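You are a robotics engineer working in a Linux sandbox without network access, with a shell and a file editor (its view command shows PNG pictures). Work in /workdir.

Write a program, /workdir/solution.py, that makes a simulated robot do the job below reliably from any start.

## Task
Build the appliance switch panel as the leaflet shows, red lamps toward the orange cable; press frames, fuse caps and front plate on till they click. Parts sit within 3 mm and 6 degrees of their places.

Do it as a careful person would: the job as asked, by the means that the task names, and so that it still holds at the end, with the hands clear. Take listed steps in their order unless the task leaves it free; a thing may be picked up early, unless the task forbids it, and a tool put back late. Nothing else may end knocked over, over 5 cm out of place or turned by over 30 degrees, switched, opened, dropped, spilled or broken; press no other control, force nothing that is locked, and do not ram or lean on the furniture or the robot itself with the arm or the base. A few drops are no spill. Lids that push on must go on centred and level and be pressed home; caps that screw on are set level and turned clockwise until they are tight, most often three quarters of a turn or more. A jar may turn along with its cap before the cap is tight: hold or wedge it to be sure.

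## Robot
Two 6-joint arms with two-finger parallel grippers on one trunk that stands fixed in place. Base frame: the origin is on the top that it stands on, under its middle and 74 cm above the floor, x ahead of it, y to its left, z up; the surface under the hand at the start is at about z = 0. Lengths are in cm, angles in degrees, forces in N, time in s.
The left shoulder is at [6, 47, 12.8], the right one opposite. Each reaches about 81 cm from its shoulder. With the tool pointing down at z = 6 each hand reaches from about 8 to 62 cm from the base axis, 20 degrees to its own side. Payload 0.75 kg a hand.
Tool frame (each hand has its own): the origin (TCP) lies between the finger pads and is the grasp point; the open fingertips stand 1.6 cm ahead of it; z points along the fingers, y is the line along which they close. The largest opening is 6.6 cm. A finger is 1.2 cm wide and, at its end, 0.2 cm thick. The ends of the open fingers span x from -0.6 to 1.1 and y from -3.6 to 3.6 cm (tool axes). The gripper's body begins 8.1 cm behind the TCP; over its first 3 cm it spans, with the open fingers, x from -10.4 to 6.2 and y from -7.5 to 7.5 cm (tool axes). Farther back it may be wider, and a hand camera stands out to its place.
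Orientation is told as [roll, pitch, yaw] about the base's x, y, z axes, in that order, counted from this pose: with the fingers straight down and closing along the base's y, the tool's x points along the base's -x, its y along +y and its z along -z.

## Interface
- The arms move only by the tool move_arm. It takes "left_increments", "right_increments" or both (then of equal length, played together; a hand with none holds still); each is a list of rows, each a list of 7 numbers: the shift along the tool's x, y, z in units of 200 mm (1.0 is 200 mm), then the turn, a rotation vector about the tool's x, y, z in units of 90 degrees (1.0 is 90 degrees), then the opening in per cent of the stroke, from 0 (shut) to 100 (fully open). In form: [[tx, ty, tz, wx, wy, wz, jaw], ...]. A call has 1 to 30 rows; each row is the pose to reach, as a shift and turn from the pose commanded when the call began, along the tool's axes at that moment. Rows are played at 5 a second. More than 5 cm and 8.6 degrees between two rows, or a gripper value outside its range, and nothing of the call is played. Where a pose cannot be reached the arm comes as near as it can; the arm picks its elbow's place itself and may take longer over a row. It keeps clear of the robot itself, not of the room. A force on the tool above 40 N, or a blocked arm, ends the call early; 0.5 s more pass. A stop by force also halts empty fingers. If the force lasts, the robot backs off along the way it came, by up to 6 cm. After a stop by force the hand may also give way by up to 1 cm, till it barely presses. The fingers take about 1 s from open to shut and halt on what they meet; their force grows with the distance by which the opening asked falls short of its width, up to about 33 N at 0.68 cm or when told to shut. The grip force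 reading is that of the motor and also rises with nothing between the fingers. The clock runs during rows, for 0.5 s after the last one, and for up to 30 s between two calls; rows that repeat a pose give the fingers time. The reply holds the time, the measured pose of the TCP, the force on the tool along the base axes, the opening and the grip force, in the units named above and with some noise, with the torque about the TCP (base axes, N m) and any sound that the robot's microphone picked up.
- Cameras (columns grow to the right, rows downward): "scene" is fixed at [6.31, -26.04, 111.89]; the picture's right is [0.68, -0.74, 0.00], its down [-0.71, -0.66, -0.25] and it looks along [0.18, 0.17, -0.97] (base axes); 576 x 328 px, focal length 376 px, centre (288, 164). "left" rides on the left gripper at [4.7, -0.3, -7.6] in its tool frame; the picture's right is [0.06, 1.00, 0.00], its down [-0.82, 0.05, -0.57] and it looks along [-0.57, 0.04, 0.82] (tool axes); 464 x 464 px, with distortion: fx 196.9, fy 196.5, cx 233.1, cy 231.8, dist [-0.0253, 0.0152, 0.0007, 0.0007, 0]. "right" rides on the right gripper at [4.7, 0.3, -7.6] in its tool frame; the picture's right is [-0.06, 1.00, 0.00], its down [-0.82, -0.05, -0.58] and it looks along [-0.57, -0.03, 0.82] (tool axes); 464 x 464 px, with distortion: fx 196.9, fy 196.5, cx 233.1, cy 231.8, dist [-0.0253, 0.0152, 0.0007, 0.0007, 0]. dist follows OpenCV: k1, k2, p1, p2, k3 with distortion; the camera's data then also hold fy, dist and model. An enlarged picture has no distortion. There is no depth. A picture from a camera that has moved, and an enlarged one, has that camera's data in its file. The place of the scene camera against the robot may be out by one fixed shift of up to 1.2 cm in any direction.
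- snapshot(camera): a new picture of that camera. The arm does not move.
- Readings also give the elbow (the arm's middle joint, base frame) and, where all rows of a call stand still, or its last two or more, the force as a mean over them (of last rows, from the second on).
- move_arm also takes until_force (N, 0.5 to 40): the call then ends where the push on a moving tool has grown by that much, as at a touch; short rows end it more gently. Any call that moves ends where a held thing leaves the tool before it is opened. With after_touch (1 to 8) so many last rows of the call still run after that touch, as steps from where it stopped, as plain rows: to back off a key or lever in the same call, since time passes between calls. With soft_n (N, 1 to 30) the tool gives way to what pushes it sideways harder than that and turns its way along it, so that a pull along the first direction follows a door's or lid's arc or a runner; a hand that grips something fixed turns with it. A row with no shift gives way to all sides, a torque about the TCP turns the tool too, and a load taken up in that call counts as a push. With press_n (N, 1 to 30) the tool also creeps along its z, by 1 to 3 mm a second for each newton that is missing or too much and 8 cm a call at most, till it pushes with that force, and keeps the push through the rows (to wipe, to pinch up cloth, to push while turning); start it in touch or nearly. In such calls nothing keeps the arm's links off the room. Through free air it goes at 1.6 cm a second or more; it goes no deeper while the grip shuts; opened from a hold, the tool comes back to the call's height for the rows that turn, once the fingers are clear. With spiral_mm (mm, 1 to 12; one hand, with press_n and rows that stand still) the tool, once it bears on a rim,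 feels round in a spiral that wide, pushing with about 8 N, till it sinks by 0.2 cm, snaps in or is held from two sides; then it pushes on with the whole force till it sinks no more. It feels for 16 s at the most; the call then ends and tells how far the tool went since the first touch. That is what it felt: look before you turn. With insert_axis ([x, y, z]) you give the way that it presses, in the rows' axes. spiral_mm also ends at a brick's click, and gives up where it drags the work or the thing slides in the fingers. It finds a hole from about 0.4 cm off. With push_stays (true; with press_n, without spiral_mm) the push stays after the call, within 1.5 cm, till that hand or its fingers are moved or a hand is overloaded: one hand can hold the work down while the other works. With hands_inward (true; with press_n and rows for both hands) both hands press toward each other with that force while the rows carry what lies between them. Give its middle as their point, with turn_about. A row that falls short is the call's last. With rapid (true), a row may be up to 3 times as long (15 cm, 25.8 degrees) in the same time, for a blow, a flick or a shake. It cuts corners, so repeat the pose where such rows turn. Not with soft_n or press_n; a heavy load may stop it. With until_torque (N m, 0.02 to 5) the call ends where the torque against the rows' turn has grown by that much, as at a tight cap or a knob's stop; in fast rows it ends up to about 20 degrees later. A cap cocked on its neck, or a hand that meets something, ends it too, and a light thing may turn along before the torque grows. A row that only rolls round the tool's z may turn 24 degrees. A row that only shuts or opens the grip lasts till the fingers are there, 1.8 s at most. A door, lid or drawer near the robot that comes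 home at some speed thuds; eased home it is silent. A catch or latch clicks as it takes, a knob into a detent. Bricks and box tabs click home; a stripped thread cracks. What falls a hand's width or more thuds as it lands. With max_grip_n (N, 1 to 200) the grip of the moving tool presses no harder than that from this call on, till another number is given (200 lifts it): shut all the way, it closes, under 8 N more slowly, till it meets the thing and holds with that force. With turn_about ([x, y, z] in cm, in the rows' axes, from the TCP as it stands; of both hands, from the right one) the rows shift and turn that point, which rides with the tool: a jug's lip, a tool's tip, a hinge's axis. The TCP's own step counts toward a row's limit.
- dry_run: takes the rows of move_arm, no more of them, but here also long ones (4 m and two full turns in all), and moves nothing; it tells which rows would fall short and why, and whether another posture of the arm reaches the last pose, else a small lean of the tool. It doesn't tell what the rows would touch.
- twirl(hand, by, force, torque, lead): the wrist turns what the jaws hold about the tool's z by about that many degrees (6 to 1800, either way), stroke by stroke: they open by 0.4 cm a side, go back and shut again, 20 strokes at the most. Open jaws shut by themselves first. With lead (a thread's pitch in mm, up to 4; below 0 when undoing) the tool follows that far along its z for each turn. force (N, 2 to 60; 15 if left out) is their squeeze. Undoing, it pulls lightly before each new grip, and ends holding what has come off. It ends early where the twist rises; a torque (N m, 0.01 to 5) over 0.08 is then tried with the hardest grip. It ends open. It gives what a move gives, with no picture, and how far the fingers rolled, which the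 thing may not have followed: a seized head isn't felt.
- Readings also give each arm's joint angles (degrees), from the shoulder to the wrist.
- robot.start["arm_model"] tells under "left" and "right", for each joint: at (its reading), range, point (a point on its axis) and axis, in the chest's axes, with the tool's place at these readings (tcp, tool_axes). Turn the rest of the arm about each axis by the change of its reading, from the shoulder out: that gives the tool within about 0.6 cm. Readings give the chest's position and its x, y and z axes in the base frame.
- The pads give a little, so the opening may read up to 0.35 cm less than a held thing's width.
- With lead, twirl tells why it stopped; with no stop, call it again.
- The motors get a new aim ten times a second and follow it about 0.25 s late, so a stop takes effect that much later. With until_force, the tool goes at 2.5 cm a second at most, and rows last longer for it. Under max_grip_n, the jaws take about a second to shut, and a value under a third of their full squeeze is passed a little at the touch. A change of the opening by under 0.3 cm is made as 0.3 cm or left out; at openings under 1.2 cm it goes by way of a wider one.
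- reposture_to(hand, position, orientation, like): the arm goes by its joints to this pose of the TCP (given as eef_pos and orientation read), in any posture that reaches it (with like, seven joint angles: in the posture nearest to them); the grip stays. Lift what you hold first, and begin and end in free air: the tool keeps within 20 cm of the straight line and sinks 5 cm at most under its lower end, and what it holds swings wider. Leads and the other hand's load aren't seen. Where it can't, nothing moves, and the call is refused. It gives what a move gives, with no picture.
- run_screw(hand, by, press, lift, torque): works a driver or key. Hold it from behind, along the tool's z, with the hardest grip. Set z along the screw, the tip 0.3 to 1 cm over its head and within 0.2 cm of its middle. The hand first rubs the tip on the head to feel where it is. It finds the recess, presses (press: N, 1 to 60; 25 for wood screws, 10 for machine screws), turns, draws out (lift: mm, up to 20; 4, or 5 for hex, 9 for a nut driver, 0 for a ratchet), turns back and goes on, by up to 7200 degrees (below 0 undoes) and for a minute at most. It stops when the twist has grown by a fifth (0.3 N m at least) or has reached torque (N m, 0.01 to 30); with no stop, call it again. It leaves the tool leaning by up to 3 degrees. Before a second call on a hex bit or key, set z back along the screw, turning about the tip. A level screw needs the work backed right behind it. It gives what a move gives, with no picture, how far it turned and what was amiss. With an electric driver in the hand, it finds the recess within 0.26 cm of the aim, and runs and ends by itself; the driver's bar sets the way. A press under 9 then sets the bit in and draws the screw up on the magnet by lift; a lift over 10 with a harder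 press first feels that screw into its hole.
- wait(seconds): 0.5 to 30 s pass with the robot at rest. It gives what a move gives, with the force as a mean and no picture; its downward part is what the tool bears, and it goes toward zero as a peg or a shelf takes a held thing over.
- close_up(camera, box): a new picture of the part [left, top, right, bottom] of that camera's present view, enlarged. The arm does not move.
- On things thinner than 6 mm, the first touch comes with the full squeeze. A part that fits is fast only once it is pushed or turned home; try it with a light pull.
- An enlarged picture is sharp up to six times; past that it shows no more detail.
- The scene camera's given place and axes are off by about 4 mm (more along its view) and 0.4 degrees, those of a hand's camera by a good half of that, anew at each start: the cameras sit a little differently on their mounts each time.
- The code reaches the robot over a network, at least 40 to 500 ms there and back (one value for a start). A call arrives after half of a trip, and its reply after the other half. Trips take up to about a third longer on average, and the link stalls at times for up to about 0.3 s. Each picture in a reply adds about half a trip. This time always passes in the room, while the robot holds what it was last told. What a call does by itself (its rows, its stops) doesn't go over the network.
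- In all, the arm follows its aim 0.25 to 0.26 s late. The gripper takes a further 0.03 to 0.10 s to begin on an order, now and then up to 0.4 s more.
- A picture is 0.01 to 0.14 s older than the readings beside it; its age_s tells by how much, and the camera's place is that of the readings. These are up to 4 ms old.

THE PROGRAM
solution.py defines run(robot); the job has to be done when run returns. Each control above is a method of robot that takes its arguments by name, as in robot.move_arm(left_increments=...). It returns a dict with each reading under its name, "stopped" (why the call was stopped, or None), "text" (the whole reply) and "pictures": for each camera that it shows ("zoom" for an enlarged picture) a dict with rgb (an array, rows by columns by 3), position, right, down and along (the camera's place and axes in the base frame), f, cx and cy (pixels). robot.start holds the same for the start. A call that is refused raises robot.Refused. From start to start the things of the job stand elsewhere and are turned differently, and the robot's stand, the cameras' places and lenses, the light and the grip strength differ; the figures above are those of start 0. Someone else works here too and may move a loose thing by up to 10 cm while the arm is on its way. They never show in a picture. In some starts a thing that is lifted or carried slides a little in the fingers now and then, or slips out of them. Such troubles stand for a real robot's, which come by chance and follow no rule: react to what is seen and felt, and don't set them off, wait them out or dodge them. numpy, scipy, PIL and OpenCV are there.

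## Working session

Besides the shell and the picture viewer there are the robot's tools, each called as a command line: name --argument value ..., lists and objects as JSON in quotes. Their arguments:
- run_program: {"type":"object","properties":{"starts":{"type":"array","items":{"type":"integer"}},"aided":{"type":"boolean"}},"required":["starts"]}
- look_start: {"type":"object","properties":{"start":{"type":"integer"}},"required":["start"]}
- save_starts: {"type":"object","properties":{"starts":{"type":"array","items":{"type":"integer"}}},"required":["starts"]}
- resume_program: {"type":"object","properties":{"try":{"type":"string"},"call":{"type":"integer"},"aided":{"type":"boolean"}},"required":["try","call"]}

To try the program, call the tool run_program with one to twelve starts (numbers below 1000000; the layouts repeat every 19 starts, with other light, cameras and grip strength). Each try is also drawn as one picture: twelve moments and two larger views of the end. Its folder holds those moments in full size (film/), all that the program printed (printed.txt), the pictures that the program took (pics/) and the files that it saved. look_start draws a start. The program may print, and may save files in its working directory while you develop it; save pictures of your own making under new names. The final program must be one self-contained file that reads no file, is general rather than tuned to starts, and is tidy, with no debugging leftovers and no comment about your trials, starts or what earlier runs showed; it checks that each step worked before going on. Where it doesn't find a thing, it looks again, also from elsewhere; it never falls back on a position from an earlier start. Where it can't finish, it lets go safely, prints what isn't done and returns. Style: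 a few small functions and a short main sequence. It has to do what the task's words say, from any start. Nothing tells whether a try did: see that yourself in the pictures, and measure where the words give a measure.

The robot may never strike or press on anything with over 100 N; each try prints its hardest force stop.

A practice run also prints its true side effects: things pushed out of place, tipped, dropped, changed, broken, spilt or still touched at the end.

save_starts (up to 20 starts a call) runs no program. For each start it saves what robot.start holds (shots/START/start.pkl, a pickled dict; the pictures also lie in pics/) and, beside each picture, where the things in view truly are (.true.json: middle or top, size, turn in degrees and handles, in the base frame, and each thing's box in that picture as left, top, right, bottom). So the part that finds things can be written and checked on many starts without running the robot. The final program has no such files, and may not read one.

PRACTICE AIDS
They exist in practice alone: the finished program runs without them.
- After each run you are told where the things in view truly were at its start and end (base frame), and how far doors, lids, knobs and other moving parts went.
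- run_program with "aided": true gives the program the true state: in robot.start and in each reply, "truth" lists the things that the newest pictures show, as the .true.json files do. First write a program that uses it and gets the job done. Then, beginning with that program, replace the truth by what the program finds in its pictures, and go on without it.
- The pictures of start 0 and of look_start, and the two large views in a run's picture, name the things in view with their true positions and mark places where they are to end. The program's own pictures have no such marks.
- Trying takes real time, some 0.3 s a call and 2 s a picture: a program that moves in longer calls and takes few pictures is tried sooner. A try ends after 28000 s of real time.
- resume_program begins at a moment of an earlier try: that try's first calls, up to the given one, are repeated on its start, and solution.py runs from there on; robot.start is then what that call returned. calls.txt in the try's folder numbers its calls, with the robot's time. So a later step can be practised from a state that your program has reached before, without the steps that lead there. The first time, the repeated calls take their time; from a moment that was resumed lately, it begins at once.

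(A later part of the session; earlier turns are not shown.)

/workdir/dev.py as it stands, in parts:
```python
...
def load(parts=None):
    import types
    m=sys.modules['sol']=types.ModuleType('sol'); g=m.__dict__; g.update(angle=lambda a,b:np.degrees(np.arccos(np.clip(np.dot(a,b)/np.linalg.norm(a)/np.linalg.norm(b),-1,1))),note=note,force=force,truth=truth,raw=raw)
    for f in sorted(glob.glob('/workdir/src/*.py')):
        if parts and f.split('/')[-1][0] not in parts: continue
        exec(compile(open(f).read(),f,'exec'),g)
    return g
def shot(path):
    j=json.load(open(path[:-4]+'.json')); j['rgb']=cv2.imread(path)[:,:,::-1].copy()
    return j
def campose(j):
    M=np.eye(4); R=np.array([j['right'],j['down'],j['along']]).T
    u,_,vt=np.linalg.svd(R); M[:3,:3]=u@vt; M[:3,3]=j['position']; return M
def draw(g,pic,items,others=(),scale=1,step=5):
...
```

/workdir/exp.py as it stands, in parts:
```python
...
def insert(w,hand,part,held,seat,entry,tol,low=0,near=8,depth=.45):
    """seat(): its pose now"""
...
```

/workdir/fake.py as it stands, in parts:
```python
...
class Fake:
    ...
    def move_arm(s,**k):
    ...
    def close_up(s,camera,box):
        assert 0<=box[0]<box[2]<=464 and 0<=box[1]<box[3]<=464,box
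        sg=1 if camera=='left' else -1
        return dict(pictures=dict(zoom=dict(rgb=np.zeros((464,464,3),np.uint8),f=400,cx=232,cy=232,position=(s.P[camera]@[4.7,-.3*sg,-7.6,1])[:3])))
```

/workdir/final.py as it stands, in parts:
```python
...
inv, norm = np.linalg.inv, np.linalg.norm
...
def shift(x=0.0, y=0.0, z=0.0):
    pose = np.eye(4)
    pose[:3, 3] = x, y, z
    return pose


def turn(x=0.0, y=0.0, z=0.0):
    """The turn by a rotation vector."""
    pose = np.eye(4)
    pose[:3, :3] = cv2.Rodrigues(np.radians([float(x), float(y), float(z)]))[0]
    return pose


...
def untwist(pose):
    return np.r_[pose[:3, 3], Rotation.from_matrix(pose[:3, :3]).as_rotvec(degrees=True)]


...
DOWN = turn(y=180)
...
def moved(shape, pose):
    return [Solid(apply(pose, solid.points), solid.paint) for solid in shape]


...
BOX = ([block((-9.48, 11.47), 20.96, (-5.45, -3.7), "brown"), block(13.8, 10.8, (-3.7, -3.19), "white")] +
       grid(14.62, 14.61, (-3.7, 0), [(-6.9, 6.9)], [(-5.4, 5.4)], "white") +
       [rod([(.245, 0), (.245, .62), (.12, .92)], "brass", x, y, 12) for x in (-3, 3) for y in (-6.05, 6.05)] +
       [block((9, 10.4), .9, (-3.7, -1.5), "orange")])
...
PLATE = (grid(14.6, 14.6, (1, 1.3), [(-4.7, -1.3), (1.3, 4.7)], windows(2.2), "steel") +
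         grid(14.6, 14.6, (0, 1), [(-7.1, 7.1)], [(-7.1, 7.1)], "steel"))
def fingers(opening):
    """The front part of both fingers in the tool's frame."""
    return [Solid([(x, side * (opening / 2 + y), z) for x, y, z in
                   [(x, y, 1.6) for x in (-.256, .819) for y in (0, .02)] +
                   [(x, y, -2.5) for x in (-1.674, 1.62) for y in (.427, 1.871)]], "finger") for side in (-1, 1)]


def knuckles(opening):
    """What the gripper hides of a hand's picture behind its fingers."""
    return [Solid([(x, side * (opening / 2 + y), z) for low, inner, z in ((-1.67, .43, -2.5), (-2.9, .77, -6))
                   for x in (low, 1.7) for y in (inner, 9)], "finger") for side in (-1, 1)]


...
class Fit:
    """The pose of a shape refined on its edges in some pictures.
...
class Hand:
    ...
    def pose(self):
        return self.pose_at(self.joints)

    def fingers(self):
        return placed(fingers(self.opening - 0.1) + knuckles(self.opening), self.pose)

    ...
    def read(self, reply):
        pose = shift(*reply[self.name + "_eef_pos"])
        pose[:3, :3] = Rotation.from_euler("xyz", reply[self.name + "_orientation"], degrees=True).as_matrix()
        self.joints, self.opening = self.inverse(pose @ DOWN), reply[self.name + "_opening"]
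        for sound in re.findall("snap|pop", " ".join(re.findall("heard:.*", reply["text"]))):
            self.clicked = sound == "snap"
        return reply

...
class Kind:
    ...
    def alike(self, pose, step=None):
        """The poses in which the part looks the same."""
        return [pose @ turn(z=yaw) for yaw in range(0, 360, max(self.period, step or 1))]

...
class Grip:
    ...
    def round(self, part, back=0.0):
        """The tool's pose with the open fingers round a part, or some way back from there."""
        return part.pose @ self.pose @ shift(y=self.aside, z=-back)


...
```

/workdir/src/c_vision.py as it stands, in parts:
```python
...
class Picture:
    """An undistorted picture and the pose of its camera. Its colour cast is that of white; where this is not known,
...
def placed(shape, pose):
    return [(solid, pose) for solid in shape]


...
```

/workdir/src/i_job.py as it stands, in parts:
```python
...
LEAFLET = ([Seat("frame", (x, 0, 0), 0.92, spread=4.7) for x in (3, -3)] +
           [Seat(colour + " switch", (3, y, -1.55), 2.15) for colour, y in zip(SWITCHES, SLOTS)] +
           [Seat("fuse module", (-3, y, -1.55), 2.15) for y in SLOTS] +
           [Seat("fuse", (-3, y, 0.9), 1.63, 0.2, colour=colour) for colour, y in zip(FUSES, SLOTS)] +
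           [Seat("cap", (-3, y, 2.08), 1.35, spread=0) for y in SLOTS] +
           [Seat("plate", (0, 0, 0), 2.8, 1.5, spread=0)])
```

View /workdir/pics/m.png

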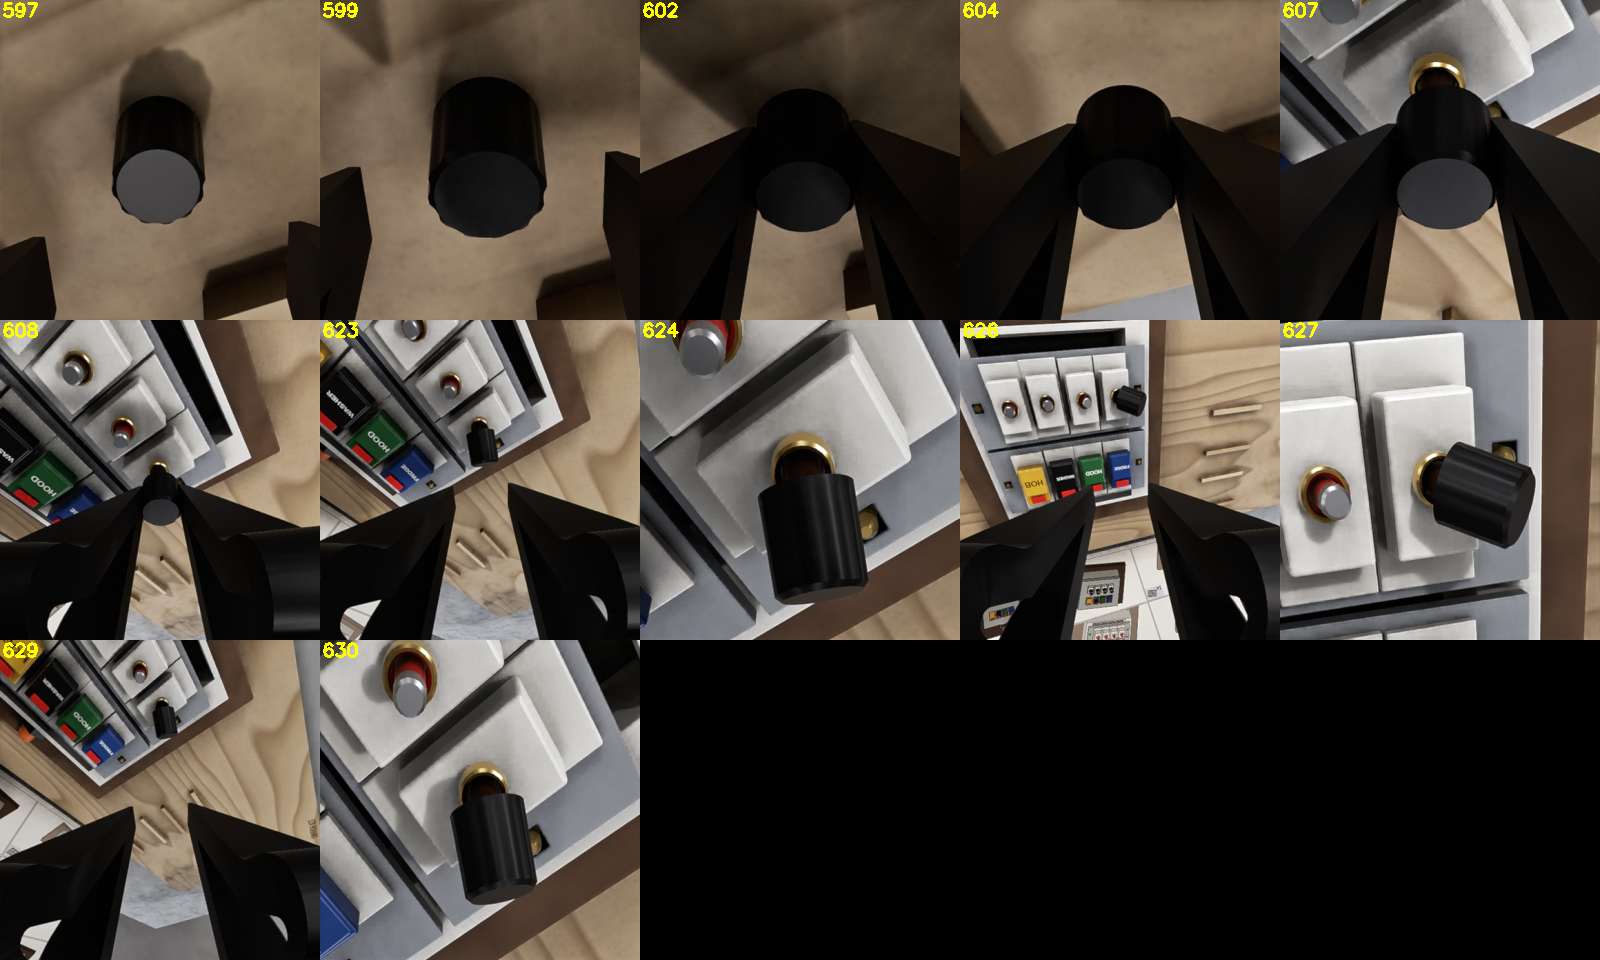

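```bash
cd /workdir; cat src/g_grips.py; cat src/h_plan.py; grep -n -i "plate" src/b_models.py src/e_spot.py
```

```text
# ---------------------------------------------------------------- where the gripper fits

FINGER_DOTS = np.array([(x, y, 1.6 - back) for back in (0, .3, .6, 1, 1.4, 1.9, 2.5, 3.2, 4.1, 5.5, 7.5)
                        for x in np.linspace(-.3 - .33 * back, .85 + .2 * back, 4)
                        for y in (.02 * back, .2 + .42 * back)])
BODY_DOTS = np.array([(x, y, -8.1) for x in np.linspace(-10.4, 6.2, 10) for y in np.linspace(-7.5, 7.5, 9)] +
                     [(x, y, z) for x in (-10.4, 0, 6.2) for y in (-7.5, 0, 7.5) for z in (-11, -16)] +
                     [(x, y, -7) for x in (3.5, 6.2) for y in (-1.5, 1.5)])


class Grip:
    """A way to hold a part: the tool's pose in the part's frame, and the width between the fingers. The fingertips
    stay above the grip's point, or else reach some depth beyond it. To keep off an obstacle, the tool may come at
    the part from somewhat aside, opened wider."""

    def __init__(self, point, yaw, tilt, width, cost=0.0, aside=0.0, depth=0.0):
        lift = 0 if depth else 0.55 * abs(np.sin(np.radians(tilt)))
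        self.pose = shift(*point) @ shift(z=lift) @ turn(z=yaw) @ turn(y=tilt) @ DOWN @ shift(*(0, 0, depth) - TIP)
        self.yaw, self.tilt, self.width, self.cost, self.aside = yaw, tilt, width, cost, aside
        self.way, self.opening = (yaw, width, aside), min(width + 1.4 + 2 * abs(aside), STROKE)

    def round(self, part, back=0.0):
        """The tool's pose with the open fingers round a part, or some way back from there."""
        return part.pose @ self.pose @ shift(y=self.aside, z=-back)


def grips(spots, yaws, width, tilts, cost=0.0):
    return [Grip(spot, yaw, tilt, width, cost + (tilt / 20) ** 2) for spot in spots for yaw in yaws
            for tilt in range(tilts[0], tilts[1] + 1, 6)]


ALONG, ACROSS, ROUND = (-90, 90), (0, 180), range(0, 360, 15)
MODULES = [name for name in KINDS if name.endswith(("switch", "module"))]
MODULE_GRIPS = grips([(0, 0, 2.62)], ALONG, 3.17, (-54, 54)) + grips([(0, 0, 2.62)], ACROSS, 2.0, (-54, 54), 1)
ASIDE_GRIPS = [Grip((0, 0, 2.62), grip.yaw, grip.tilt, grip.width, grip.cost, aside)
               for grip in MODULE_GRIPS for aside in (-1, 1)]
RAILS = [(x, y) for x in (-2.455, 2.455) for y in (-1.27, 1.27)]
FRAME_GRIPS = [grip for z, cost in ((-.2, 0), (.15, 3)) for grip in grips([(0, 0, z)], ALONG, 5.7, (-36, 36), cost) +
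               grips([(x, y, z) for x, y in RAILS], ALONG, .79, (-30, 30), cost + 1.5)]
# The plate is held through two windows, with the lower corners of the fingertips between the blocks that it lies on.
PLATE_GRIPS = [Grip((0, -np.copysign(0.95 + 0.011 * abs(tilt), yaw * tilt), .75), yaw, tilt, 2.6, (tilt / 20) ** 2)
               for yaw in ALONG for tilt in range(-36, 37, 6)]
GRIPS = {"frame": FRAME_GRIPS,
         "plate": PLATE_GRIPS,
         "cap": grips([(0, 0, .6)], ROUND, 1.56, (-54, 0)),
         "fuse": grips([(0, 0, 1.75)], ROUND, .6, (-54, 0)),
         **dict.fromkeys(MODULES, MODULE_GRIPS)}
# A fallen module is held deep and near its centre of weight: best by the flange, and with the camera on top.
DEEP_GRIPS = [Grip((0, 0, z), yaw, tilt, width, cost + 4 * (tilt > 0), depth=0.4)
              for z, widths, least, cost in ((2.285, (5.0, 2.47), 0, 0), (1.1, (3.95, 2.16), 60, 6))
              for yaws, width in zip((ALONG, ACROSS), widths) for yaw in yaws
              for tilt in range(-174, 180, 6) if abs(tilt) >= least]
RIGHTING_GRIPS = [grip for grip in DEEP_GRIPS if abs(grip.tilt) <= 54]


class Room:
    """Measures how clear of a scene the gripper is."""

    def __init__(self, scene):
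        planes = [solid.planes @ inv(pose) for solid, pose in scene]
        self.starts = np.cumsum([0] + [len(p) for p in planes[:-1]])
        self.planes = np.concatenate(planes).astype(np.float32)

    def depth(self, points):
        """About how far each point is outside the scene."""
        heights = self.planes[:, :3] @ np.float32(points).T + self.planes[:, 3:]
        return np.maximum.reduceat(heights, self.starts).min(0)

    def gap(self, pose, opening):
        """What is left of the gripper's clearance after a margin that grows toward the wrist."""
        side = FINGER_DOTS + (0, opening / 2, 0)
        dots = np.r_[side, side * (1, -1, 1), BODY_DOTS]
        return (self.depth(apply(pose, dots)) - 0.07 * (1.6 - dots[:, 2])).min()
# ---------------------------------------------------------------- choosing how to move a part

SPOTS = [(x, y) for x in (13, 24, 28, 32, 36, 40, 44) for y in range(-44, 45, 4)]
RING = np.array([(r * np.cos(a), r * np.sin(a), 0) for r in (0.3, 0.65, 1) for a in np.arange(16) * np.pi / 8])
RELAY_COST = 3.0


class Seat:
    """A place in the box. On its way down a part first meets something at the height entry above it, and it is
    let go at the height drop. If it has to click, spread tells how far apart the fingers are that press it."""

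    def __init__(self, family, place, entry, drop=0.0, spread=None, colour=None):
        self.kind, self.pose, self.colour = KINDS[family], shift(*place), colour
        self.entry, self.drop, self.spread = entry, drop, spread
        self.name = f"{colour or ''} {family} at x {place[0]}, y {place[1]} in the box".strip()

    def fits(self, part):
        return not part.seated and part.kind.family == self.kind.family and part.colour in (None, self.colour)


class Move:
    """One pick and place. Its target is in the box's frame if it is the seat, else in the base frame."""

    def __init__(self, cost, hand, grip, target, final):
        self.cost, self.hand, self.grip, self.target, self.final = cost, hand, grip, target, final


class Planner:
    """Finds the easiest way of a part to its seat, if need be by way of a free spot where it is gripped anew."""

    def __init__(self, world, part):
        self.world, self.part, self.kind = world, part, part.kind
        self.room, self.known = Room(world.scene([part])), {}
        sunk = -Room(placed(BENCH[:2], world.bench)).depth(apply(part.pose, part.kind.corners)).min()
        self.pose = shift(z=max(sunk, 0)) @ part.pose
        self.failed = [(hand, grip.way) for hand, grip in world.failed_at(part.kind, part.middle)]

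    def strain(self, hand, grip, pose, play, aside=0.0):
        """The cost of a grip on the part at a pose, with the fingers some play wider; infinite if it cannot be had."""
        tool, opening = pose @ grip.pose @ shift(y=aside), min(grip.width + play + 2 * abs(aside), STROKE)
        key = hand.name, opening, np.rint(20 * tool).astype(int).tobytes()
            left = min(hand.room(p) for p in (tool, shift(z=4) @ tool, tool @ shift(z=-4)))
            gap = self.room.gap(tool, opening) if left > 3 else 0
            self.known[key] = 10 / left + 0.05 / gap if gap > 0.05 else np.inf

    def picks(self, grips):
        """The grips that can be had where the part lies, with their costs. A way of gripping that has failed here
        costs more, and after two failures it is given up."""
        options = [(self.strain(hand, grip, self.pose, 1.2, grip.aside), hand, grip)
                   for hand in self.world.hands for grip in grips if self.failed.count((hand, grip.way)) < 2]
        return [(cost + grip.cost / 4 + 2 * self.failed.count((hand, grip.way)), hand, grip)
                for cost, hand, grip in options if cost < np.inf]

    def insertions(self, seat):
        box, play = shift(z=seat.drop) @ self.world.box.pose, 0.1 if seat.drop > 1 else 0.5
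        moves = [Move(grip.cost + self.strain(hand, grip, box @ target, play), hand, grip, target, True)
                 for hand in self.world.hands for grip in GRIPS[self.kind.family]
                 for target in seat.kind.alike(seat.pose, 15)]
        return sorted((move for move in moves if move.cost < np.inf), key=lambda move: move.cost)

    def free_spots(self):
        """Level places on the board or the table with nothing on them."""
        ring, table = RING * (self.kind.radius + 0.8), self.world.bench[2, 3] - BOX_HEIGHT
        for x, y in SPOTS:
            for level in (table, table + 1.2):
                if (self.room.depth(ring + (x, y, level + 0.7)).min() > 0.5 and
                        self.room.depth(ring + (x, y, level - 0.3)).max() < 0 and
                        all(norm(at - (x, y)) > radius + self.kind.radius for at, radius in self.world.stands)):
                    yield shift(x, y, level)

    def relays(self, picks, rests, onward):
        """Moves that set the part down elsewhere in one of some rests, with the cost of the onward moves from there."""
        picks = sorted(picks, key=lambda pick: pick[0])[:24]
        ways = [(0.02 * (norm(spot[:3, 3] - self.part.middle) + norm(spot[:3, 3] - self.world.box.middle)), spot)
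                for spot in self.free_spots()]
        good = 0
        for way, spot in sorted(ways, key=lambda item: item[0]):
            if good > 30 or not picks:
                return
            for pose in [spot @ turn(z=yaw) @ rest for yaw in range(0, 360, 30) for rest in rests]:
                cost, hand, grip = min(((cost + self.strain(hand, grip, pose, 1.2), hand, grip)
                                        for cost, hand, grip in picks), key=lambda pick: pick[0])
                if cost < np.inf:
                    later = min([move.cost + self.strain(move.hand, move.grip, pose, 1.2) for move in onward] + [40])
                    good += later < 40
                    yield Move(RELAY_COST + cost + way + later, hand, grip, pose, False)

    def rightings(self, insertions):
        """Moves that stand a fallen module up, or else turn it where it lies so that it can be stood up."""
        slanted = [Move(grip.cost / 4, hand, grip, None, False) for hand in self.world.hands
                   for grip in RIGHTING_GRIPS if abs(grip.tilt) == 42]
        return (list(self.relays(self.picks(RIGHTING_GRIPS), UPRIGHT, insertions)) or
                list(self.relays(self.picks(DEEP_GRIPS), self.kind.rests[1:], slanted)))

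    def carries(self, insertions):
        """Moves with the grips that suit the seat: straight into it, or to a spot where a better one can be had."""
        family, picks = self.kind.family, self.picks(GRIPS[self.kind.family])
        costs = {(hand, grip): cost for cost, hand, grip in picks}
        moves = [Move(move.cost + costs[move.hand, move.grip], move.hand, move.grip, move.target, True)
                 for move in insertions if (move.hand, move.grip) in costs]
        if family != "fuse" and min([move.cost for move in moves] + [np.inf]) > insertions[0].cost + RELAY_COST + 1:
            moves += self.relays(picks, UPRIGHT, insertions[:6])
        if family in MODULES and (self.failed or not moves):
            moves += self.relays(self.picks(ASIDE_GRIPS), UPRIGHT, insertions[:6])
        return moves

    def best(self, seat):
        insertions, fallen = self.insertions(seat), self.kind.name in MODULES and self.part.pose[2, 2] < 0.7
        moves = insertions and (fallen and self.rightings(insertions[:6]) or self.carries(insertions))
        return min(moves, key=lambda move: move.cost, default=None)
src/b_models.py:41:PLATE = (grid(14.6, 14.6, (1, 1.3), [(-4.7, -1.3), (1.3, 4.7)], windows(2.2), "steel") +
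src/e_spot.py:146:    Kind("plate", PLATE, ["steel"], UPRIGHT, 180, 2),
src/e_spot.py:155:           for name in ("plate", "frame")}
```

```bash
cd /workdir; cut -c1-170 runs/066_start140/log.txt | head -60; grep "saved s1[48]" runs/067_*/log.txt | cut -c1-70
```

```text
saved s18 at call 614 t 840.2 cpu 1
PLAN plate at x 0, y 0 in the box [ 45.38 -32.9    4.26] right 18 2.6 0.0 2.22 True [0. 0. 0.]
recognise plate [ 45.39 -33.03   4.06] 0 -2 0.81 0.81 #0
recognise plate [ 45.41 -32.99   4.07] 0 -2 0.69 0.69 #1
shut 2.53 [0.07 0.01 0.04]
held 0.72 [-0.01 -0.05  0.    0.5  -0.09 -0.26] 0.72 [-0.01 -0.05  0.    0.5  -0.09 -0.26]  #2
held 0.77 [ 0.    0.01 -0.    0.12 -0.11 -0.03] 0.77 [ 0.    0.01 -0.    0.12 -0.11 -0.03]  #3
DROPPED
MISHAP dropped by the test
scan [35.89 -0.47  2.  ] #4
scan [26 -2  2] #5
scan [26  2  2] #6
scan [ 39 -13   2] #7
scan [39 13  2] #8
scan [ 19 -13   2] #9
scan [19 13  2] #10
scan [ 29 -26   2] #11
scan [29 26  2] #12
scan [ 47 -26   2] #13
scan [47 26  2] #14
scan [ 10 -24   2] #15
scan [10 24  2] #16
scan [ 39 -39   2] #17
scan [39 39  2] #18
scan [ 19 -39   2] #19
scan [19 39  2] #20
scan [ 30 -58   2] #21
scan [30 58  2] #22
scan panel #23
   found [(0.64, [41.8, 0.8, 7.0]), (0.63, [34.6, 1.0, 12.7]), (0.6, [34.0, 0.7, 11.5]), (0.6, [34.7, 0.8, 11.7]), (0.59, [35.1, 0.5, 9.9])]
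      phantom [41.77  0.78  6.97] 0.58 1403 0.68 998 0.3
      phantom [34.6   0.95 12.72] 0.58 1403 0.58 370 0.56
      phantom [34.04  0.68 11.5 ] 0.58 1403 0.54 392 0.57
      phantom [34.68  0.79 11.67] 0.58 1403 0.64 430 0.53
      phantom [35.11  0.55  9.86] 0.58 1403 0.63 446 0.54
      phantom [34.19  1.06 13.25] 0.58 1403 0.55 363 0.57
      phantom [35.05  0.3   5.86] 0.58 1403 0.6 1256 0.33
      phantom [35.18  0.95  7.32] 0.58 1403 0.6 941 0.49
      phantom [34.12  0.47 10.45] 0.58 1403 0.66 647 0.49
      phantom [34.37  0.14  7.76] 0.58 1403 0.58 674 0.55
      phantom [34.5   1.46  8.55] 0.58 1403 0.59 739 0.54
      phantom [34.11  0.1   8.2 ] 0.58 1403 0.7 760 0.41
      phantom [41.39  1.26  6.97] 0.58 1403 0.69 941 0.32
      phantom [33.73  0.38 12.55] 0.58 1403 0.6 415 0.55
      phantom [32.19  0.27  8.02] 0.58 1403 0.7 743 0.42
      phantom [33.47 -0.09  5.16] 0.58 1403 0.64 1275 -0.08
      phantom [38.85  1.31 11.85] 0.58 1403 0.72 823 0.36
      phantom [34.14  0.62  8.02] 0.58 1403 0.67 811 0.42
inspect [41.77  0.78  6.97] [0.6  0.02 0.8 ] [41.58  0.31  6.36] [ 0.5  -0.02  0.86] [0.61 0.3  0.3  0.62 0.62 0.26 0.61 0.62 0.22 0.5  0.62 0.29 0.62 0.62 0.29 0.61 0.62
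inspect2 #25
      phantom [41.58  0.31  6.36] 0.58 1403 0.72 973 0.24
STUCK plate at x 0, y 0 in the box no part for it could be found and reached
runs/067_start164/log.txt:saved s14 at call 555 t 801.2 cpu 82
runs/067_start164/log.txt:saved s18 at call 711 t 1012.4 cpu 97
runs/067_start165/log.txt:saved s14 at call 545 t 749.7 cpu 86
runs/067_start165/log.txt:saved s18 at call 737 t 986.0 cpu 103
runs/067_start166/log.txt:saved s14 at call 501 t 747.1 cpu 76
runs/067_start166/log.txt:saved s18 at call 632 t 934.3 cpu 89
runs/067_start167/log.txt:saved s14 at call 605 t 852.9 cpu 85
runs/067_start167/log.txt:saved s18 at call 735 t 1031.8 cpu 98
runs/067_start168/log.txt:saved s14 at call 539 t 817.7 cpu 81
runs/067_start168/log.txt:saved s18 at call 682 t 1019.3 cpu 95
runs/067_start169/log.txt:saved s14 at call 534 t 776.6 cpu 99
runs/067_start169/log.txt:saved s18 at call 709 t 992.4 cpu 116
runs/067_start170/log.txt:saved s14 at call 519 t 702.6 cpu 88
runs/067_start170/log.txt:saved s18 at call 668 t 888.0 cpu 104
runs/067_start171/log.txt:saved s14 at call 509 t 687.4 cpu 82
runs/067_start171/log.txt:saved s18 at call 654 t 875.9 cpu 96
runs/067_start172/log.txt:saved s14 at call 494 t 669.8 cpu 71
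runs/067_start173/log.txt:saved s14 at call 515 t 933.8 cpu 80
runs/067_start173/log.txt:saved s18 at call 670 t 1189.9 cpu 94
runs/067_start174/log.txt:saved s14 at call 503 t 743.7 cpu 75
runs/067_start174/log.txt:saved s18 at call 669 t 960.5 cpu 90
runs/067_start175/log.txt:saved s14 at call 547 t 907.5 cpu 93
runs/067_start175/log.txt:saved s18 at call 726 t 1179.4 cpu 108
```

```bash
cd /workdir; grep -n "^def contrast" -A12 src/c_vision.py; cat > /tmp/off188.py <<'EOF'
import sys; sys.path.insert(0,'/workdir')
from dev import *
g=load(); globals().update({k:v for k,v in g.items() if k[0]!='_'})
R='/workdir/runs/071_start188/pics/'
def P(n,gamma=1):
    j=shot(R+f'{n}_zoom.png')
    if gamma!=1: j['rgb']=255*(j['rgb']/255.)**gamma
    j['rgb']=np.float32(j['rgb'])
    return Picture(j,campose(j),np.ones(3))
mount=turn(z=3.45)@shift(4.7,0,-7.6)@turn(y=-35)@turn(z=90)
shape=BOX+[s for seat in LEAFLET[:-1] if seat.kind.name!='fuse' for s in moved(seat.kind.shape,seat.pose@(turn(z=0)))]
def fing(p,o):
    return placed(fingers(o-0.1)+knuckles(o),p.pose@inv(mount))
p=P(730); best=[]
for dx in (-1.5,0,1.5):
  for dy in (-1.5,0,1.5):
    for yaw in (0,):
        guess=shift(33.5+dx,dy+BY,6.65) if 0 else None
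print(p.pose[:3,3], (p.pose@inv(mount))[:3,3]); 
for n in (744,751): q=P(n); print((q.pose@inv(mount)).round(2))
print(open('/workdir/runs/071_start188/pics/730_zoom.json').read()[:500])
EOF
python3 /tmp/off188.py
```

```text
123:def contrast(picture, pixels, across, side, offsets, blur):
124-    """How much of an edge of the expected kind lies at each offset from each point."""
125-    along = across[:, None, ::-1] * [1, -1]
126-    line = pixels[:, None] + offsets[None, :, None] * across[:, None]
127-    change = sum(picture.colours(line + k * along + blur * across[:, None], blur) -
128-                 picture.colours(line + k * along - blur * across[:, None], blur) for k in (-1.5, 1.5)) / 2
129-    light = change.mean(-1)
130-    tint = norm(change - light[..., None], axis=-1)
131-    return np.where(side[:, None] * light < -0.005, 0.3 * tint, np.hypot(light, 1.2 * tint))
132-
133-
134-def slopes_of(picture, pose, points, pixels, across):
135-    """How many pixels each edge point moves across its edge for each of the six ways to change a pose."""
[ 30.62 -17.47  22.58] [ 30.64 -12.74  15.  ]
[[ 0.01 -1.   -0.03 33.62]
 [-0.95 -0.02  0.3  -8.28]
 [-0.3   0.02 -0.95 12.74]
 [ 0.    0.    0.    1.  ]]
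[[ 0.01 -1.   -0.02 33.72]
 [-0.96 -0.01  0.28 -7.94]
 [-0.28  0.02 -0.96 12.76]
 [ 0.    0.    0.    1.  ]]
{"position": [30.62, -17.47, 22.58], "right": [-0.9991, 0.0387, 0.0211], "down": [0.0438, 0.816, 0.5763], "along": [0.005, 0.5767, -0.817], "f": 345.3, "cx": 237.9, "cy": 310.9, "age_s": 0.101}
```

```bash
cd /workdir; cat > /tmp/off188.py <<'EOF'
import sys; sys.path.insert(0,'/workdir')
from dev import *
g=load(); globals().update({k:v for k,v in g.items() if k[0]!='_'})
R='/workdir/runs/071_start188/pics/'
def P(n,gamma=1):
    j=shot(R+f'{n}_zoom.png')
    if gamma!=1: j['rgb']=255*(j['rgb']/255.)**gamma
    j['rgb']=np.float32(j['rgb'])
    return Picture(j,campose(j),np.ones(3))
mount=turn(z=3.45)@shift(4.7,0,-7.6)@turn(y=-35)@turn(z=90)
shape=BOX+[s for seat in LEAFLET[:-1] if seat.kind.name!='fuse' for s in moved(seat.kind.shape,seat.kind.alike(seat.pose,15)[0])]
def fing(p,o):
    return placed(fingers(o-0.1)+knuckles(o),p.pose@inv(mount))
p=P(730)
fits=[Fit([p],shape,shift(33.5+dx,-8.5+dy,6.65),fing(p,2.26),(2,2,2,5,5,5),1.5) for dx in (-1,1) for dy in (-2,0,2)]
fits=[Fit([p],shape,f.pose,fing(p,2.26),(2,2,2,5,5,5),.5) for f in fits]
b=max(fits,key=lambda f:f.share); print('box',b.share,untwist(b.pose)); box=b.pose
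ims=[]
for a,n,m in ((744,745,746),(751,752,753)):
    q=P(a); tool=q.pose@inv(mount)
    fits=[Fit([q],PLATE,shift(tool[0,3],tool[1,3]+dy,tool[2,3]-2+dz)@turn(x=rx),fing(q,2.53),(1,1,1,8,8,8),1) for dy in (-1,0,1,2) for dz in (-.5,.5) for rx in (-5,0,5)]
    pl=max(fits,key=lambda f:f.share); print(a,'plate',round(pl.share,2),untwist(pl.pose),'in tool',untwist(inv(tool)@pl.pose@inv(DOWN)),'in box',untwist(inv(box)@pl.pose))
    others=fing(q,2.53)+placed(PLATE,pl.pose)
    for gamma in (1,.5):
        pics=[P(m,gamma),P(n,gamma)]
        res=[]
        for dx in np.arange(-1.2,1.3,.3):
            for dy in (-.6,-.3,0,.3,.6):
                f=Fit(pics,shape,box@shift(dx,dy,0),others,(.5,.5,.3,.5,.5,1.5),0); res.append((f.share,untwist(inv(box)@f.pose),f))
        res.sort(key=lambda r:-r[0]); seen=[]
        for s,o,f in res:
            if all(norm(o[:2]-t[:2])>.3 for t in seen) and len(seen)<4: seen.append(o); print('  gamma',gamma,round(s,2),o,f.count)
        ims.append(draw(g,pics[1],[(shape,res[0][2].pose)],others))
cv2.imwrite('/workdir/pics/m.png',np.hstack([cv2.resize(i,(450,450)) for i in ims]))
EOF
python3 /tmp/off188.py
```

```text
box 0.6135750589577368 [33.44 -8.93  6.35  0.15  1.22  1.44]
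744 plate 0.73 [33.74 -9.12  9.78  1.93 -0.38  1.17] in tool [ 1.69 -0.18  2.56 13.58 10.82 88.88] in box [ 0.22 -0.19  3.43  1.76 -1.62 -0.25]
  gamma 1 0.34 [ 0.29 -0.04  0.12 -0.2  -0.7  -0.13] 1207
  gamma 1 0.25 [ 0.31  0.58  0.11 -0.23 -0.3  -0.26] 1221
  gamma 1 0.25 [ 0.31 -0.61  0.12 -0.21 -0.3  -0.22] 1316
  gamma 1 0.23 [ 0.99 -0.21  0.16  0.05  0.07  0.07] 1428
  gamma 0.5 0.46 [ 0.3  -0.05  0.11 -0.28 -0.64 -0.17] 1252
  gamma 0.5 0.36 [ 0.31  0.56  0.12 -0.28 -0.32 -0.26] 1247
  gamma 0.5 0.35 [ 0.31 -0.6   0.12 -0.17 -0.24 -0.22] 1323
  gamma 0.5 0.34 [ 0.41  0.24 -0.01  0.87 -0.11  0.62] 1274
751 plate 0.72 [33.87 -8.85  9.81  0.51 -0.44  1.06] in tool [ 1.69 -0.19  2.58 13.39 10.97 88.89] in box [ 0.35  0.08  3.47  0.34 -1.67 -0.38]
  gamma 1 0.36 [ 0.3  -0.09  0.14 -0.47 -0.35 -0.42] 1376
  gamma 1 0.27 [ 0.31  0.41  0.14 -0.52 -0.19 -0.39] 1259
  gamma 1 0.26 [ 0.31 -0.65  0.14 -0.46 -0.18 -0.34] 1471
  gamma 1 0.2 [ 1.   -0.34  0.08 -0.43 -0.76 -0.53] 1373
  gamma 0.5 0.49 [ 0.32 -0.08  0.12 -0.24 -0.25 -0.23] 1336
  gamma 0.5 0.38 [ 0.4   0.28 -0.01  0.79 -0.25  0.4 ] 1304
  gamma 0.5 0.38 [ 0.31 -0.64  0.12 -0.35 -0.3  -0.25] 1462
  gamma 0.5 0.3 [ 0.99 -0.07  0.06 -0.35 -1.08 -0.5 ] 1346
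```

View /workdir/pics/m.png

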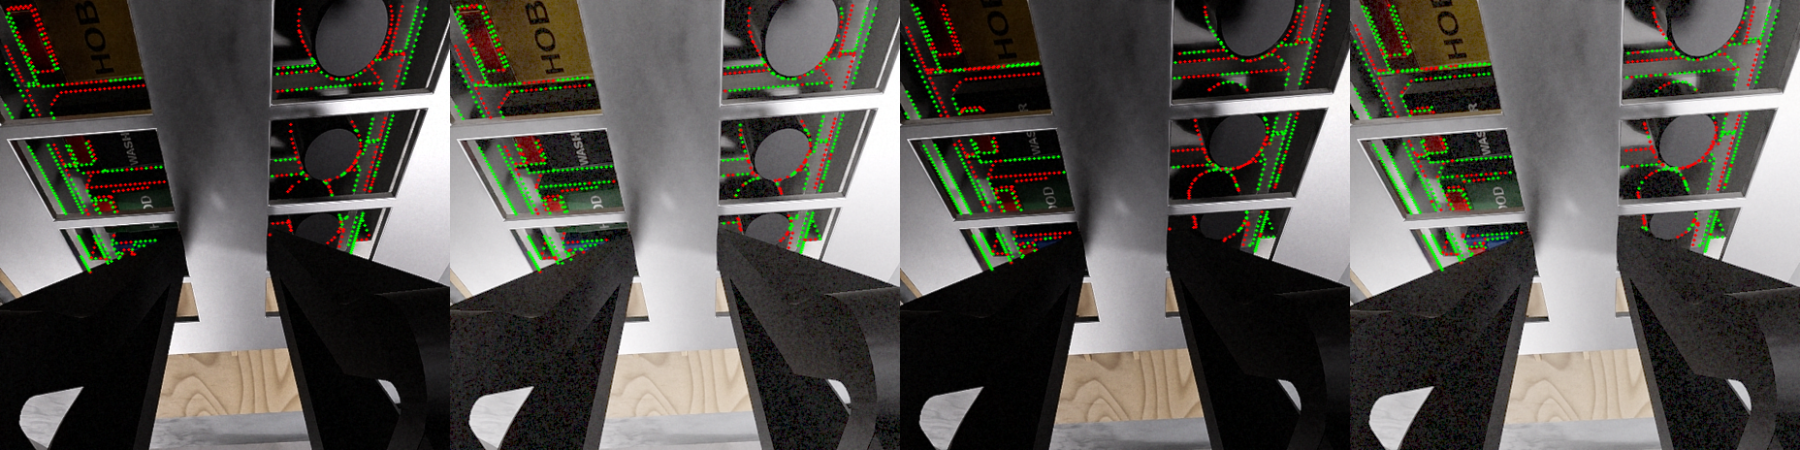

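```bash
cd /workdir; cat > probe.py <<'EOF'
def run(robot):
    print(robot.start["text"][:1500])
    r = robot.close_up(camera="right", box=[2, 2, 462, 462])
    r = robot.close_up(camera="right", box=[100, 60, 360, 320])
    for t in r.get("truth", []):
        if "plate" in t["name"] or "box" in t["name"]:
            print(t)
    r = robot.close_up(camera="scene", box=[240, 40, 380, 180])
    for t in r.get("truth", []):
        if "plate" in t["name"] or "box" in t["name"]:
            print(t)
EOF
cp probe.py solution.py
```

```text
(no output)
```

resume_program --try "071_start188" --call 695 --aided true

```text
start 188: the program ran to its end; ended at 1170 s after 3 calls; force stops 0; side effects: gs plate is still touched; picture: runs/072_start188/film.png
truly, at the start (base frame, cm): fridge switch module middle [16.3, 11.7, 1.9], turned -144.0 degrees; fuse module middle [34.3, -24.0, 3.3], turned -86.0 degrees; cartridge fuse middle [23.0, -25.1, 2.5], turned -90.0 degrees; hood switch module middle [26.7, 28.0, 3.1], turned -35.0 degrees; fuse module middle [35.1, -33.8, 3.3], turned 11.0 degrees; cartridge fuse middle [23.0, -32.3, 2.5], turned -90.0 degrees; washer switch module middle [29.7, 14.0, 3.1], turned 11.0 degrees; fuse module middle [33.5, -48.7, 3.3], turned -87.0 degrees; cartridge fuse middle [23.0, -28.7, 2.5], turned -90.0 degrees; hob switch module middle [15.9, -2.8, 1.2], turned -55.0 degrees; fuse module middle [32.6, -42.3, 3.3], turned 44.0 degrees; cartridge fuse middle [23.0, -35.9, 2.5], turned -90.0 degrees; grid frame middle [45.5, 12.0, 2.3], turned -90.0 degrees; grid frame middle [36.7, 12.0, 2.3], turned -90.0 degrees; fuse cap middle [27.7, -24.0, 2.1], turned -90.0 degrees; fuse cap middle [27.7, -29.2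, 2.1], turned -90.0 degrees
truly, at the end (base frame, cm): fridge switch module middle [36.6, -5.2, 6.9], turned -90.0 degrees; fuse module middle [30.6, -5.2, 7.1], turned -90.0 degrees; hood switch module middle [36.6, -7.8, 6.9], turned -90.0 degrees; fuse module middle [30.5, -7.8, 7.1], turned 90.0 degrees; washer switch module middle [36.6, -10.3, 6.9], turned -90.0 degrees; fuse module middle [30.5, -12.9, 7.1], turned -90.0 degrees; hob switch module middle [36.6, -12.8, 6.9], turned -90.0 degrees; fuse module middle [30.5, -10.3, 7.1], turned 90.0 degrees; grid frame middle [30.5, -9.1, 6.9], turned -90.0 degrees; grid frame middle [36.5, -9.0, 6.9], turned -90.0 degrees; fuse cap middle [30.6, -5.2, 9.6], turned 105.0 degrees; fuse cap middle [30.5, -7.8, 9.6], turned 94.0 degrees; fuse cap middle [30.5, -10.3, 9.6], turned -105.0 degrees; fuse cap middle [30.5, -12.9, 9.6], turned 6.0 degrees; front plate middle [33.6, -9.1, 9.0], turned 90.0 degrees; switch box middle [34.5, -9.0, 4.3], turned -90.0 degrees
time: 1168.8
left_eef_pos: [27.96, 42.48, 25.15]
left_orientation: [1.2, -1.7, 1.7]
left_contact_force: [-0.1, -0.8, 0.2]
left_wrist_torque: [0.0, 0.03, 0.0]
left_opening: 6.19
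left_grasp_force: 0.0
left_joint angles: [13.0, -26.2, 0.0, 110.9, -1.6, 94.0, 14.6]
left_elbow: [-1.69, 48.79, 42.31]
right_eef_pos: [33.66, -8.21, 11.29]
right_orientation: [1.1, -15.2, 90.8]
right_contact_force: [-0.2, -0.8, -0.8]
right_wrist_torque: [0.05, -0.04, -0.04]
right_opening: 2.55
right_grasp_force: 32.1
right_joint angles: [50.0, 18.4, 0.0, 88.7, 12.1, 62.6, -45.6]
right_elbow: [15.69, -35.4, 39.38]
right joints allow a turn about the tool's z of: [220.0, -130.0]
chest position: [0.01, -0.02, 12.79]
chest axes: [[1.0, 0.0, 0.0], [0.0, 1.0, 0.0], [0.0, 0.0, 1.0]]
```

resume_program --try "071_start188" --call 700 --aided true

```text
start 188: the program ran to its end; ended at 1177 s after 3 calls; force stops 0; side effects: none; picture: runs/073_start188/film.png
truly, at the start (base frame, cm): fridge switch module middle [16.3, 11.7, 1.9], turned -144.0 degrees; fuse module middle [34.3, -24.0, 3.3], turned -86.0 degrees; cartridge fuse middle [23.0, -25.1, 2.5], turned -90.0 degrees; hood switch module middle [26.7, 28.0, 3.1], turned -35.0 degrees; fuse module middle [35.1, -33.8, 3.3], turned 11.0 degrees; cartridge fuse middle [23.0, -32.3, 2.5], turned -90.0 degrees; washer switch module middle [29.7, 14.0, 3.1], turned 11.0 degrees; fuse module middle [33.5, -48.7, 3.3], turned -87.0 degrees; cartridge fuse middle [23.0, -28.7, 2.5], turned -90.0 degrees; hob switch module middle [15.9, -2.8, 1.2], turned -55.0 degrees; fuse module middle [32.6, -42.3, 3.3], turned 44.0 degrees; cartridge fuse middle [23.0, -35.9, 2.5], turned -90.0 degrees; grid frame middle [45.5, 12.0, 2.3], turned -90.0 degrees; grid frame middle [36.7, 12.0, 2.3], turned -90.0 degrees; fuse cap middle [27.7, -24.0, 2.1], turned -90.0 degrees; fuse cap middle [27.7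, -29.2, 2.1], turned -90.0 degrees
truly, at the end (base frame, cm): fridge switch module middle [36.6, -5.2, 6.9], turned -90.0 degrees; fuse module middle [30.6, -5.2, 7.1], turned -90.0 degrees; hood switch module middle [36.6, -7.8, 6.9], turned -90.0 degrees; fuse module middle [30.5, -7.8, 7.1], turned 90.0 degrees; washer switch module middle [36.6, -10.3, 6.9], turned -90.0 degrees; fuse module middle [30.5, -12.9, 7.1], turned -90.0 degrees; hob switch module middle [36.6, -12.8, 6.9], turned -90.0 degrees; fuse module middle [30.5, -10.3, 7.1], turned 90.0 degrees; grid frame middle [30.5, -9.1, 6.9], turned -90.0 degrees; grid frame middle [36.5, -9.0, 6.9], turned -90.0 degrees; fuse cap middle [30.6, -5.2, 9.6], turned 105.0 degrees; fuse cap middle [30.5, -7.8, 9.6], turned 94.0 degrees; fuse cap middle [30.5, -10.3, 9.6], turned -105.0 degrees; fuse cap middle [30.5, -12.9, 9.6], turned 6.0 degrees; front plate middle [32.7, -9.0, 8.4], turned 91.0 degrees; switch box middle [34.5, -9.0, 4.3], turned -90.0 degrees
time: 1175.8
left_eef_pos: [27.96, 42.48, 25.15]
left_orientation: [1.2, -1.7, 1.7]
left_contact_force: [-0.1, -0.8, 0.2]
left_wrist_torque: [0.0, 0.03, 0.0]
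left_opening: 6.19
left_grasp_force: 0.0
left_joint angles: [13.0, -26.2, 0.0, 110.9, -1.6, 94.0, 14.6]
left_elbow: [-1.69, 48.79, 42.31]
right_eef_pos: [33.61, -8.11, 11.27]
right_orientation: [1.1, -15.1, 90.5]
right_contact_force: [-3.8, -4.6, -3.0]
right_wrist_torque: [0.05, -0.1, -0.04]
right_opening: 2.55
right_grasp_force: 32.1
right_joint angles: [50.2, 18.5, 0.0, 88.6, 11.8, 62.5, -45.0]
right_elbow: [15.69, -35.4, 39.38]
right joints allow a turn about the tool's z of: [220.0, -130.0]
chest position: [0.01, -0.02, 12.79]
chest axes: [[1.0, 0.0, 0.0], [0.0, 1.0, 0.0], [0.0, 0.0, 1.0]]
{'name': 'front plate', 'centre': [33.6, -9.0, 9.0], 'size': [14.6, 14.6, 1.3], 'yaw': 90.0, 'tilt': 0, 'foot_top_z': [8.3, 9.7]}
{'name': 'switch box', 'centre': [34.5, -9.0, 4.3], 'size': [21.0, 21.0, 6.3], 'yaw': -90.0, 'tilt': 0, 'foot_top_z': [1.2, 7.5]}
{'name': 'front plate', 'centre': [33.6, -9.0, 9.0], 'size': [14.6, 14.6, 1.3], 'yaw': 90.0, 'tilt': 0, 'foot_top_z': [8.3, 9.7]}
{'name': 'switch box', 'centre': [34.5, -9.0, 4.3], 'size': [21.0, 21.0, 6.3], 'yaw': -90.0, 'tilt': 0, 'foot_top_z': [1.2, 7.5]}
```

```bash
cd /workdir; cp old/final_068.py solution.py; ls runs | tail -3
```

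```text
071_start199
072_start188
073_start188
```

```bash
cd /workdir; for d in runs/0[3-6][0-9]_*; do [ -f $d/log.txt ] || continue; awk -v n=$(basename $d) '/^saved s0/{full=1} /^PLAN/{pl=$2" "$3} /^(over|down|peck|held|shut|panel|cover|felt)/{last=$1} /MISHAP it slipped/{s=s" | "pl" after "last} /^DONE/{r="DONE"} /^STUCK/{r="STUCK "$2" "$3} END{if(s&&full)print n, r, s}' $d/log.txt; done | cut -c1-170; for d in runs/0[3-6][0-9]_*; do grep -l "^saved s0" $d/log.txt 2>/dev/null; done | wc -l; sed -n 20,50p src/b_models.py
```

```text
030_start51 STUCK plate at  | plate at after held
043_start87 DONE  | plate at after held
044_start93 DONE  | yellow switch after held
052_start120 STUCK yellow switch  | yellow switch after held | yellow switch after held
061_start129 STUCK frame at  | frame at after held
064_start162 DONE  | yellow switch after held
112

def switch(paint):
    rocker = [(x, y, z) for y in (-.88, .88) for x, z in ((-1.58, 3.4), (.7, 3.4), (-1.58, 3.48), (.7, 3.63))]
    return module(paint, 3.48) + [block((.87, 1.41), 1.22, (3.48, 3.68), "red"), Solid(rocker, paint)]


BOX = ([block((-9.48, 11.47), 20.96, (-5.45, -3.7), "brown"), block(13.8, 10.8, (-3.7, -3.19), "white")] +
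       grid(14.62, 14.61, (-3.7, 0), [(-6.9, 6.9)], [(-5.4, 5.4)], "white") +
       [rod([(.245, 0), (.245, .62), (.12, .92)], "brass", x, y, 12) for x in (-3, 3) for y in (-6.05, 6.05)] +
       [block((9, 10.4), .9, (-3.7, -1.5), "orange")])
CABLE = (9.7, 0, -1.7)
RIM = [(x, y, 0) for x in (-6, -4.5, -1, 1, 4.5, 6) for y in (-6.3, 6.3)]
FRAME = grid(5.7, 11.5, (0, .6), [(-2.06, 2.06)], windows(2.32), "grey") + [
    block(x, sorted((end * y0, end * y1)), (0, .6), "grey") for end in (-1, 1)
    for x, y0, y1 in ((5.7, 6.37, 6.7), ((-2.85, -.31), 5.75, 6.37), ((.31, 2.85), 5.75, 6.37))]
HOLDER = module("white", 3.63) + [rod([(.53, 3.63), (.53, 4.08)], "brass"), rod([(.37, 4), (.37, 4.085)], "black")]
FERRULE = [(.268, 0), (.318, .05), (.318, .465), (.296, .49)]
FUSE = [rod(FERRULE, "steel", sides=16), rod([(.296, .49), (.296, 2.05)], "dark", sides=16),
        rod([(r, 2.54 - z) for r, z in FERRULE], "steel", sides=16)]
RACKED_FUSE = [rod([(.39, 1.19), (.39, 1.2)], "dark"), rod([(.296, 1.2), (.296, 2.05)], "dark"), FUSE[2]]
CAP = [rod([(.815, 0), (.805, 1.6), (.73, 1.7)], "black")]
PLATE = (grid(14.6, 14.6, (1, 1.3), [(-4.7, -1.3), (1.3, 4.7)], windows(2.2), "steel") +
         grid(14.6, 14.6, (0, 1), [(-7.1, 7.1)], [(-7.1, 7.1)], "steel"))


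def fingers(opening):
    """The front part of both fingers in the tool's frame."""
    return [Solid([(x, side * (opening / 2 + y), z) for x, y, z in
                   [(x, y, 1.6) for x in (-.256, .819) for y in (0, .02)] +
                   [(x, y, -2.5) for x in (-1.674, 1.62) for y in (.427, 1.871)]], "finger") for side in (-1, 1)]
```

```bash
cd /workdir; cat > probe.py <<'EOF'
def caps(robot, label):
    r = robot.close_up(camera="right", box=[150, 120, 310, 280])
    print(label, [(t["centre"], t["tilt"]) for t in r.get("truth", []) if t["name"] == "fuse cap" and t["centre"][2] > 6])
def show(r):
    print("  ", r["time"], r["right_eef_pos"], r["right_contact_force"], r["right_opening"], [l for l in r["text"].split("\n") if "heard" in l])
def run(robot):
    show(robot.start); caps(robot, "held")
    show(robot.move_arm(right_increments=[[0, 0, 0, 0, 0, 0, 100 * 2.26 / 6.6]] * 5)); caps(robot, "open")
    show(robot.move_arm(right_increments=[[0, 0, -.1, 0, 0, 0, 100 * 2.26 / 6.6]] * 3)); caps(robot, "risen")
EOF
cp probe.py solution.py
```

```text
(no output)
```

resume_program --try "071_start191" --call 566 --aided true

```text
start 191: the program ran to its end; ended at 862 s after 5 calls; force stops 0; side effects: none; picture: runs/074_start191/film.png
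truly, at the start (base frame, cm): fridge switch module middle [14.1, -5.8, 1.9], turned 131.0 degrees; fuse module middle [34.3, -14.0, 3.3], turned -86.0 degrees; cartridge fuse middle [23.0, -15.1, 2.5], turned -90.0 degrees; hood switch module middle [24.8, 28.1, 3.1], turned -105.0 degrees; fuse module middle [33.6, -25.5, 3.3], turned -49.0 degrees; cartridge fuse middle [23.0, -22.3, 2.5], turned -90.0 degrees; washer switch module middle [22.9, 17.2, 3.1], turned -27.0 degrees; fuse module middle [44.0, -22.5, 3.3], turned 93.0 degrees; cartridge fuse middle [23.0, -18.7, 2.5], turned -90.0 degrees; hob switch module middle [29.4, 41.9, 3.1], turned 30.0 degrees; fuse module middle [33.5, -36.6, 3.3], turned -65.0 degrees; cartridge fuse middle [23.0, -25.9, 2.5], turned -90.0 degrees; grid frame middle [45.5, 22.0, 2.3], turned -90.0 degrees; grid frame middle [36.7, 22.0, 2.3], turned -90.0 degrees; fuse cap middle [27.7, -14.0, 2.1], turned -90.0 degrees; fuse cap middle [27.7, -19.2, 2.1], turned -90.0 degrees
truly, at the end (base frame, cm): fridge switch module middle [36.5, 4.7, 6.9], turned -89.0 degrees; fuse module middle [30.5, 4.6, 7.1], turned 91.0 degrees; cartridge fuse middle [30.5, 4.6, 8.8], turned -10.0 degrees; hood switch module middle [36.5, 2.1, 6.9], turned -89.0 degrees; fuse module middle [30.5, -0.6, 7.1], turned -89.0 degrees; cartridge fuse middle [30.5, 2.1, 8.8], turned 17.0 degrees; washer switch module middle [36.5, -0.4, 6.9], turned -89.0 degrees; fuse module middle [30.5, 2.0, 7.1], turned 91.0 degrees; cartridge fuse middle [30.5, -0.6, 8.8], turned 37.0 degrees; hob switch module middle [36.6, -3.0, 6.9], turned -89.0 degrees; fuse module middle [30.6, -3.0, 7.1], turned -89.0 degrees; cartridge fuse middle [30.6, -3.0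, 8.8], turned 51.0 degrees; grid frame middle [30.5, 0.8, 6.9], turned -89.0 degrees; grid frame middle [36.5, 0.8, 6.9], turned 90.0 degrees; fuse cap middle [30.4, 4.6, 9.7], turned 160.0 degrees; fuse cap middle [27.7, -19.2, 2.1], turned -90.0 degrees
   858.6 [30.47, 4.62, 11.54] [-2.8, -4.8, -0.9] 1.49 []
held [([30.6, 4.7, 10.1], 0)]
   860.7 [30.52, 4.68, 11.73] [-2.8, -7.1, -2.5] 2.29 []
open [([30.4, 4.6, 9.7], 0)]
   862.2 [30.29, 4.24, 12.16] [-0.1, 0.5, -3.3] 2.29 []
risen [([30.4, 4.6, 9.7], 0)]
```

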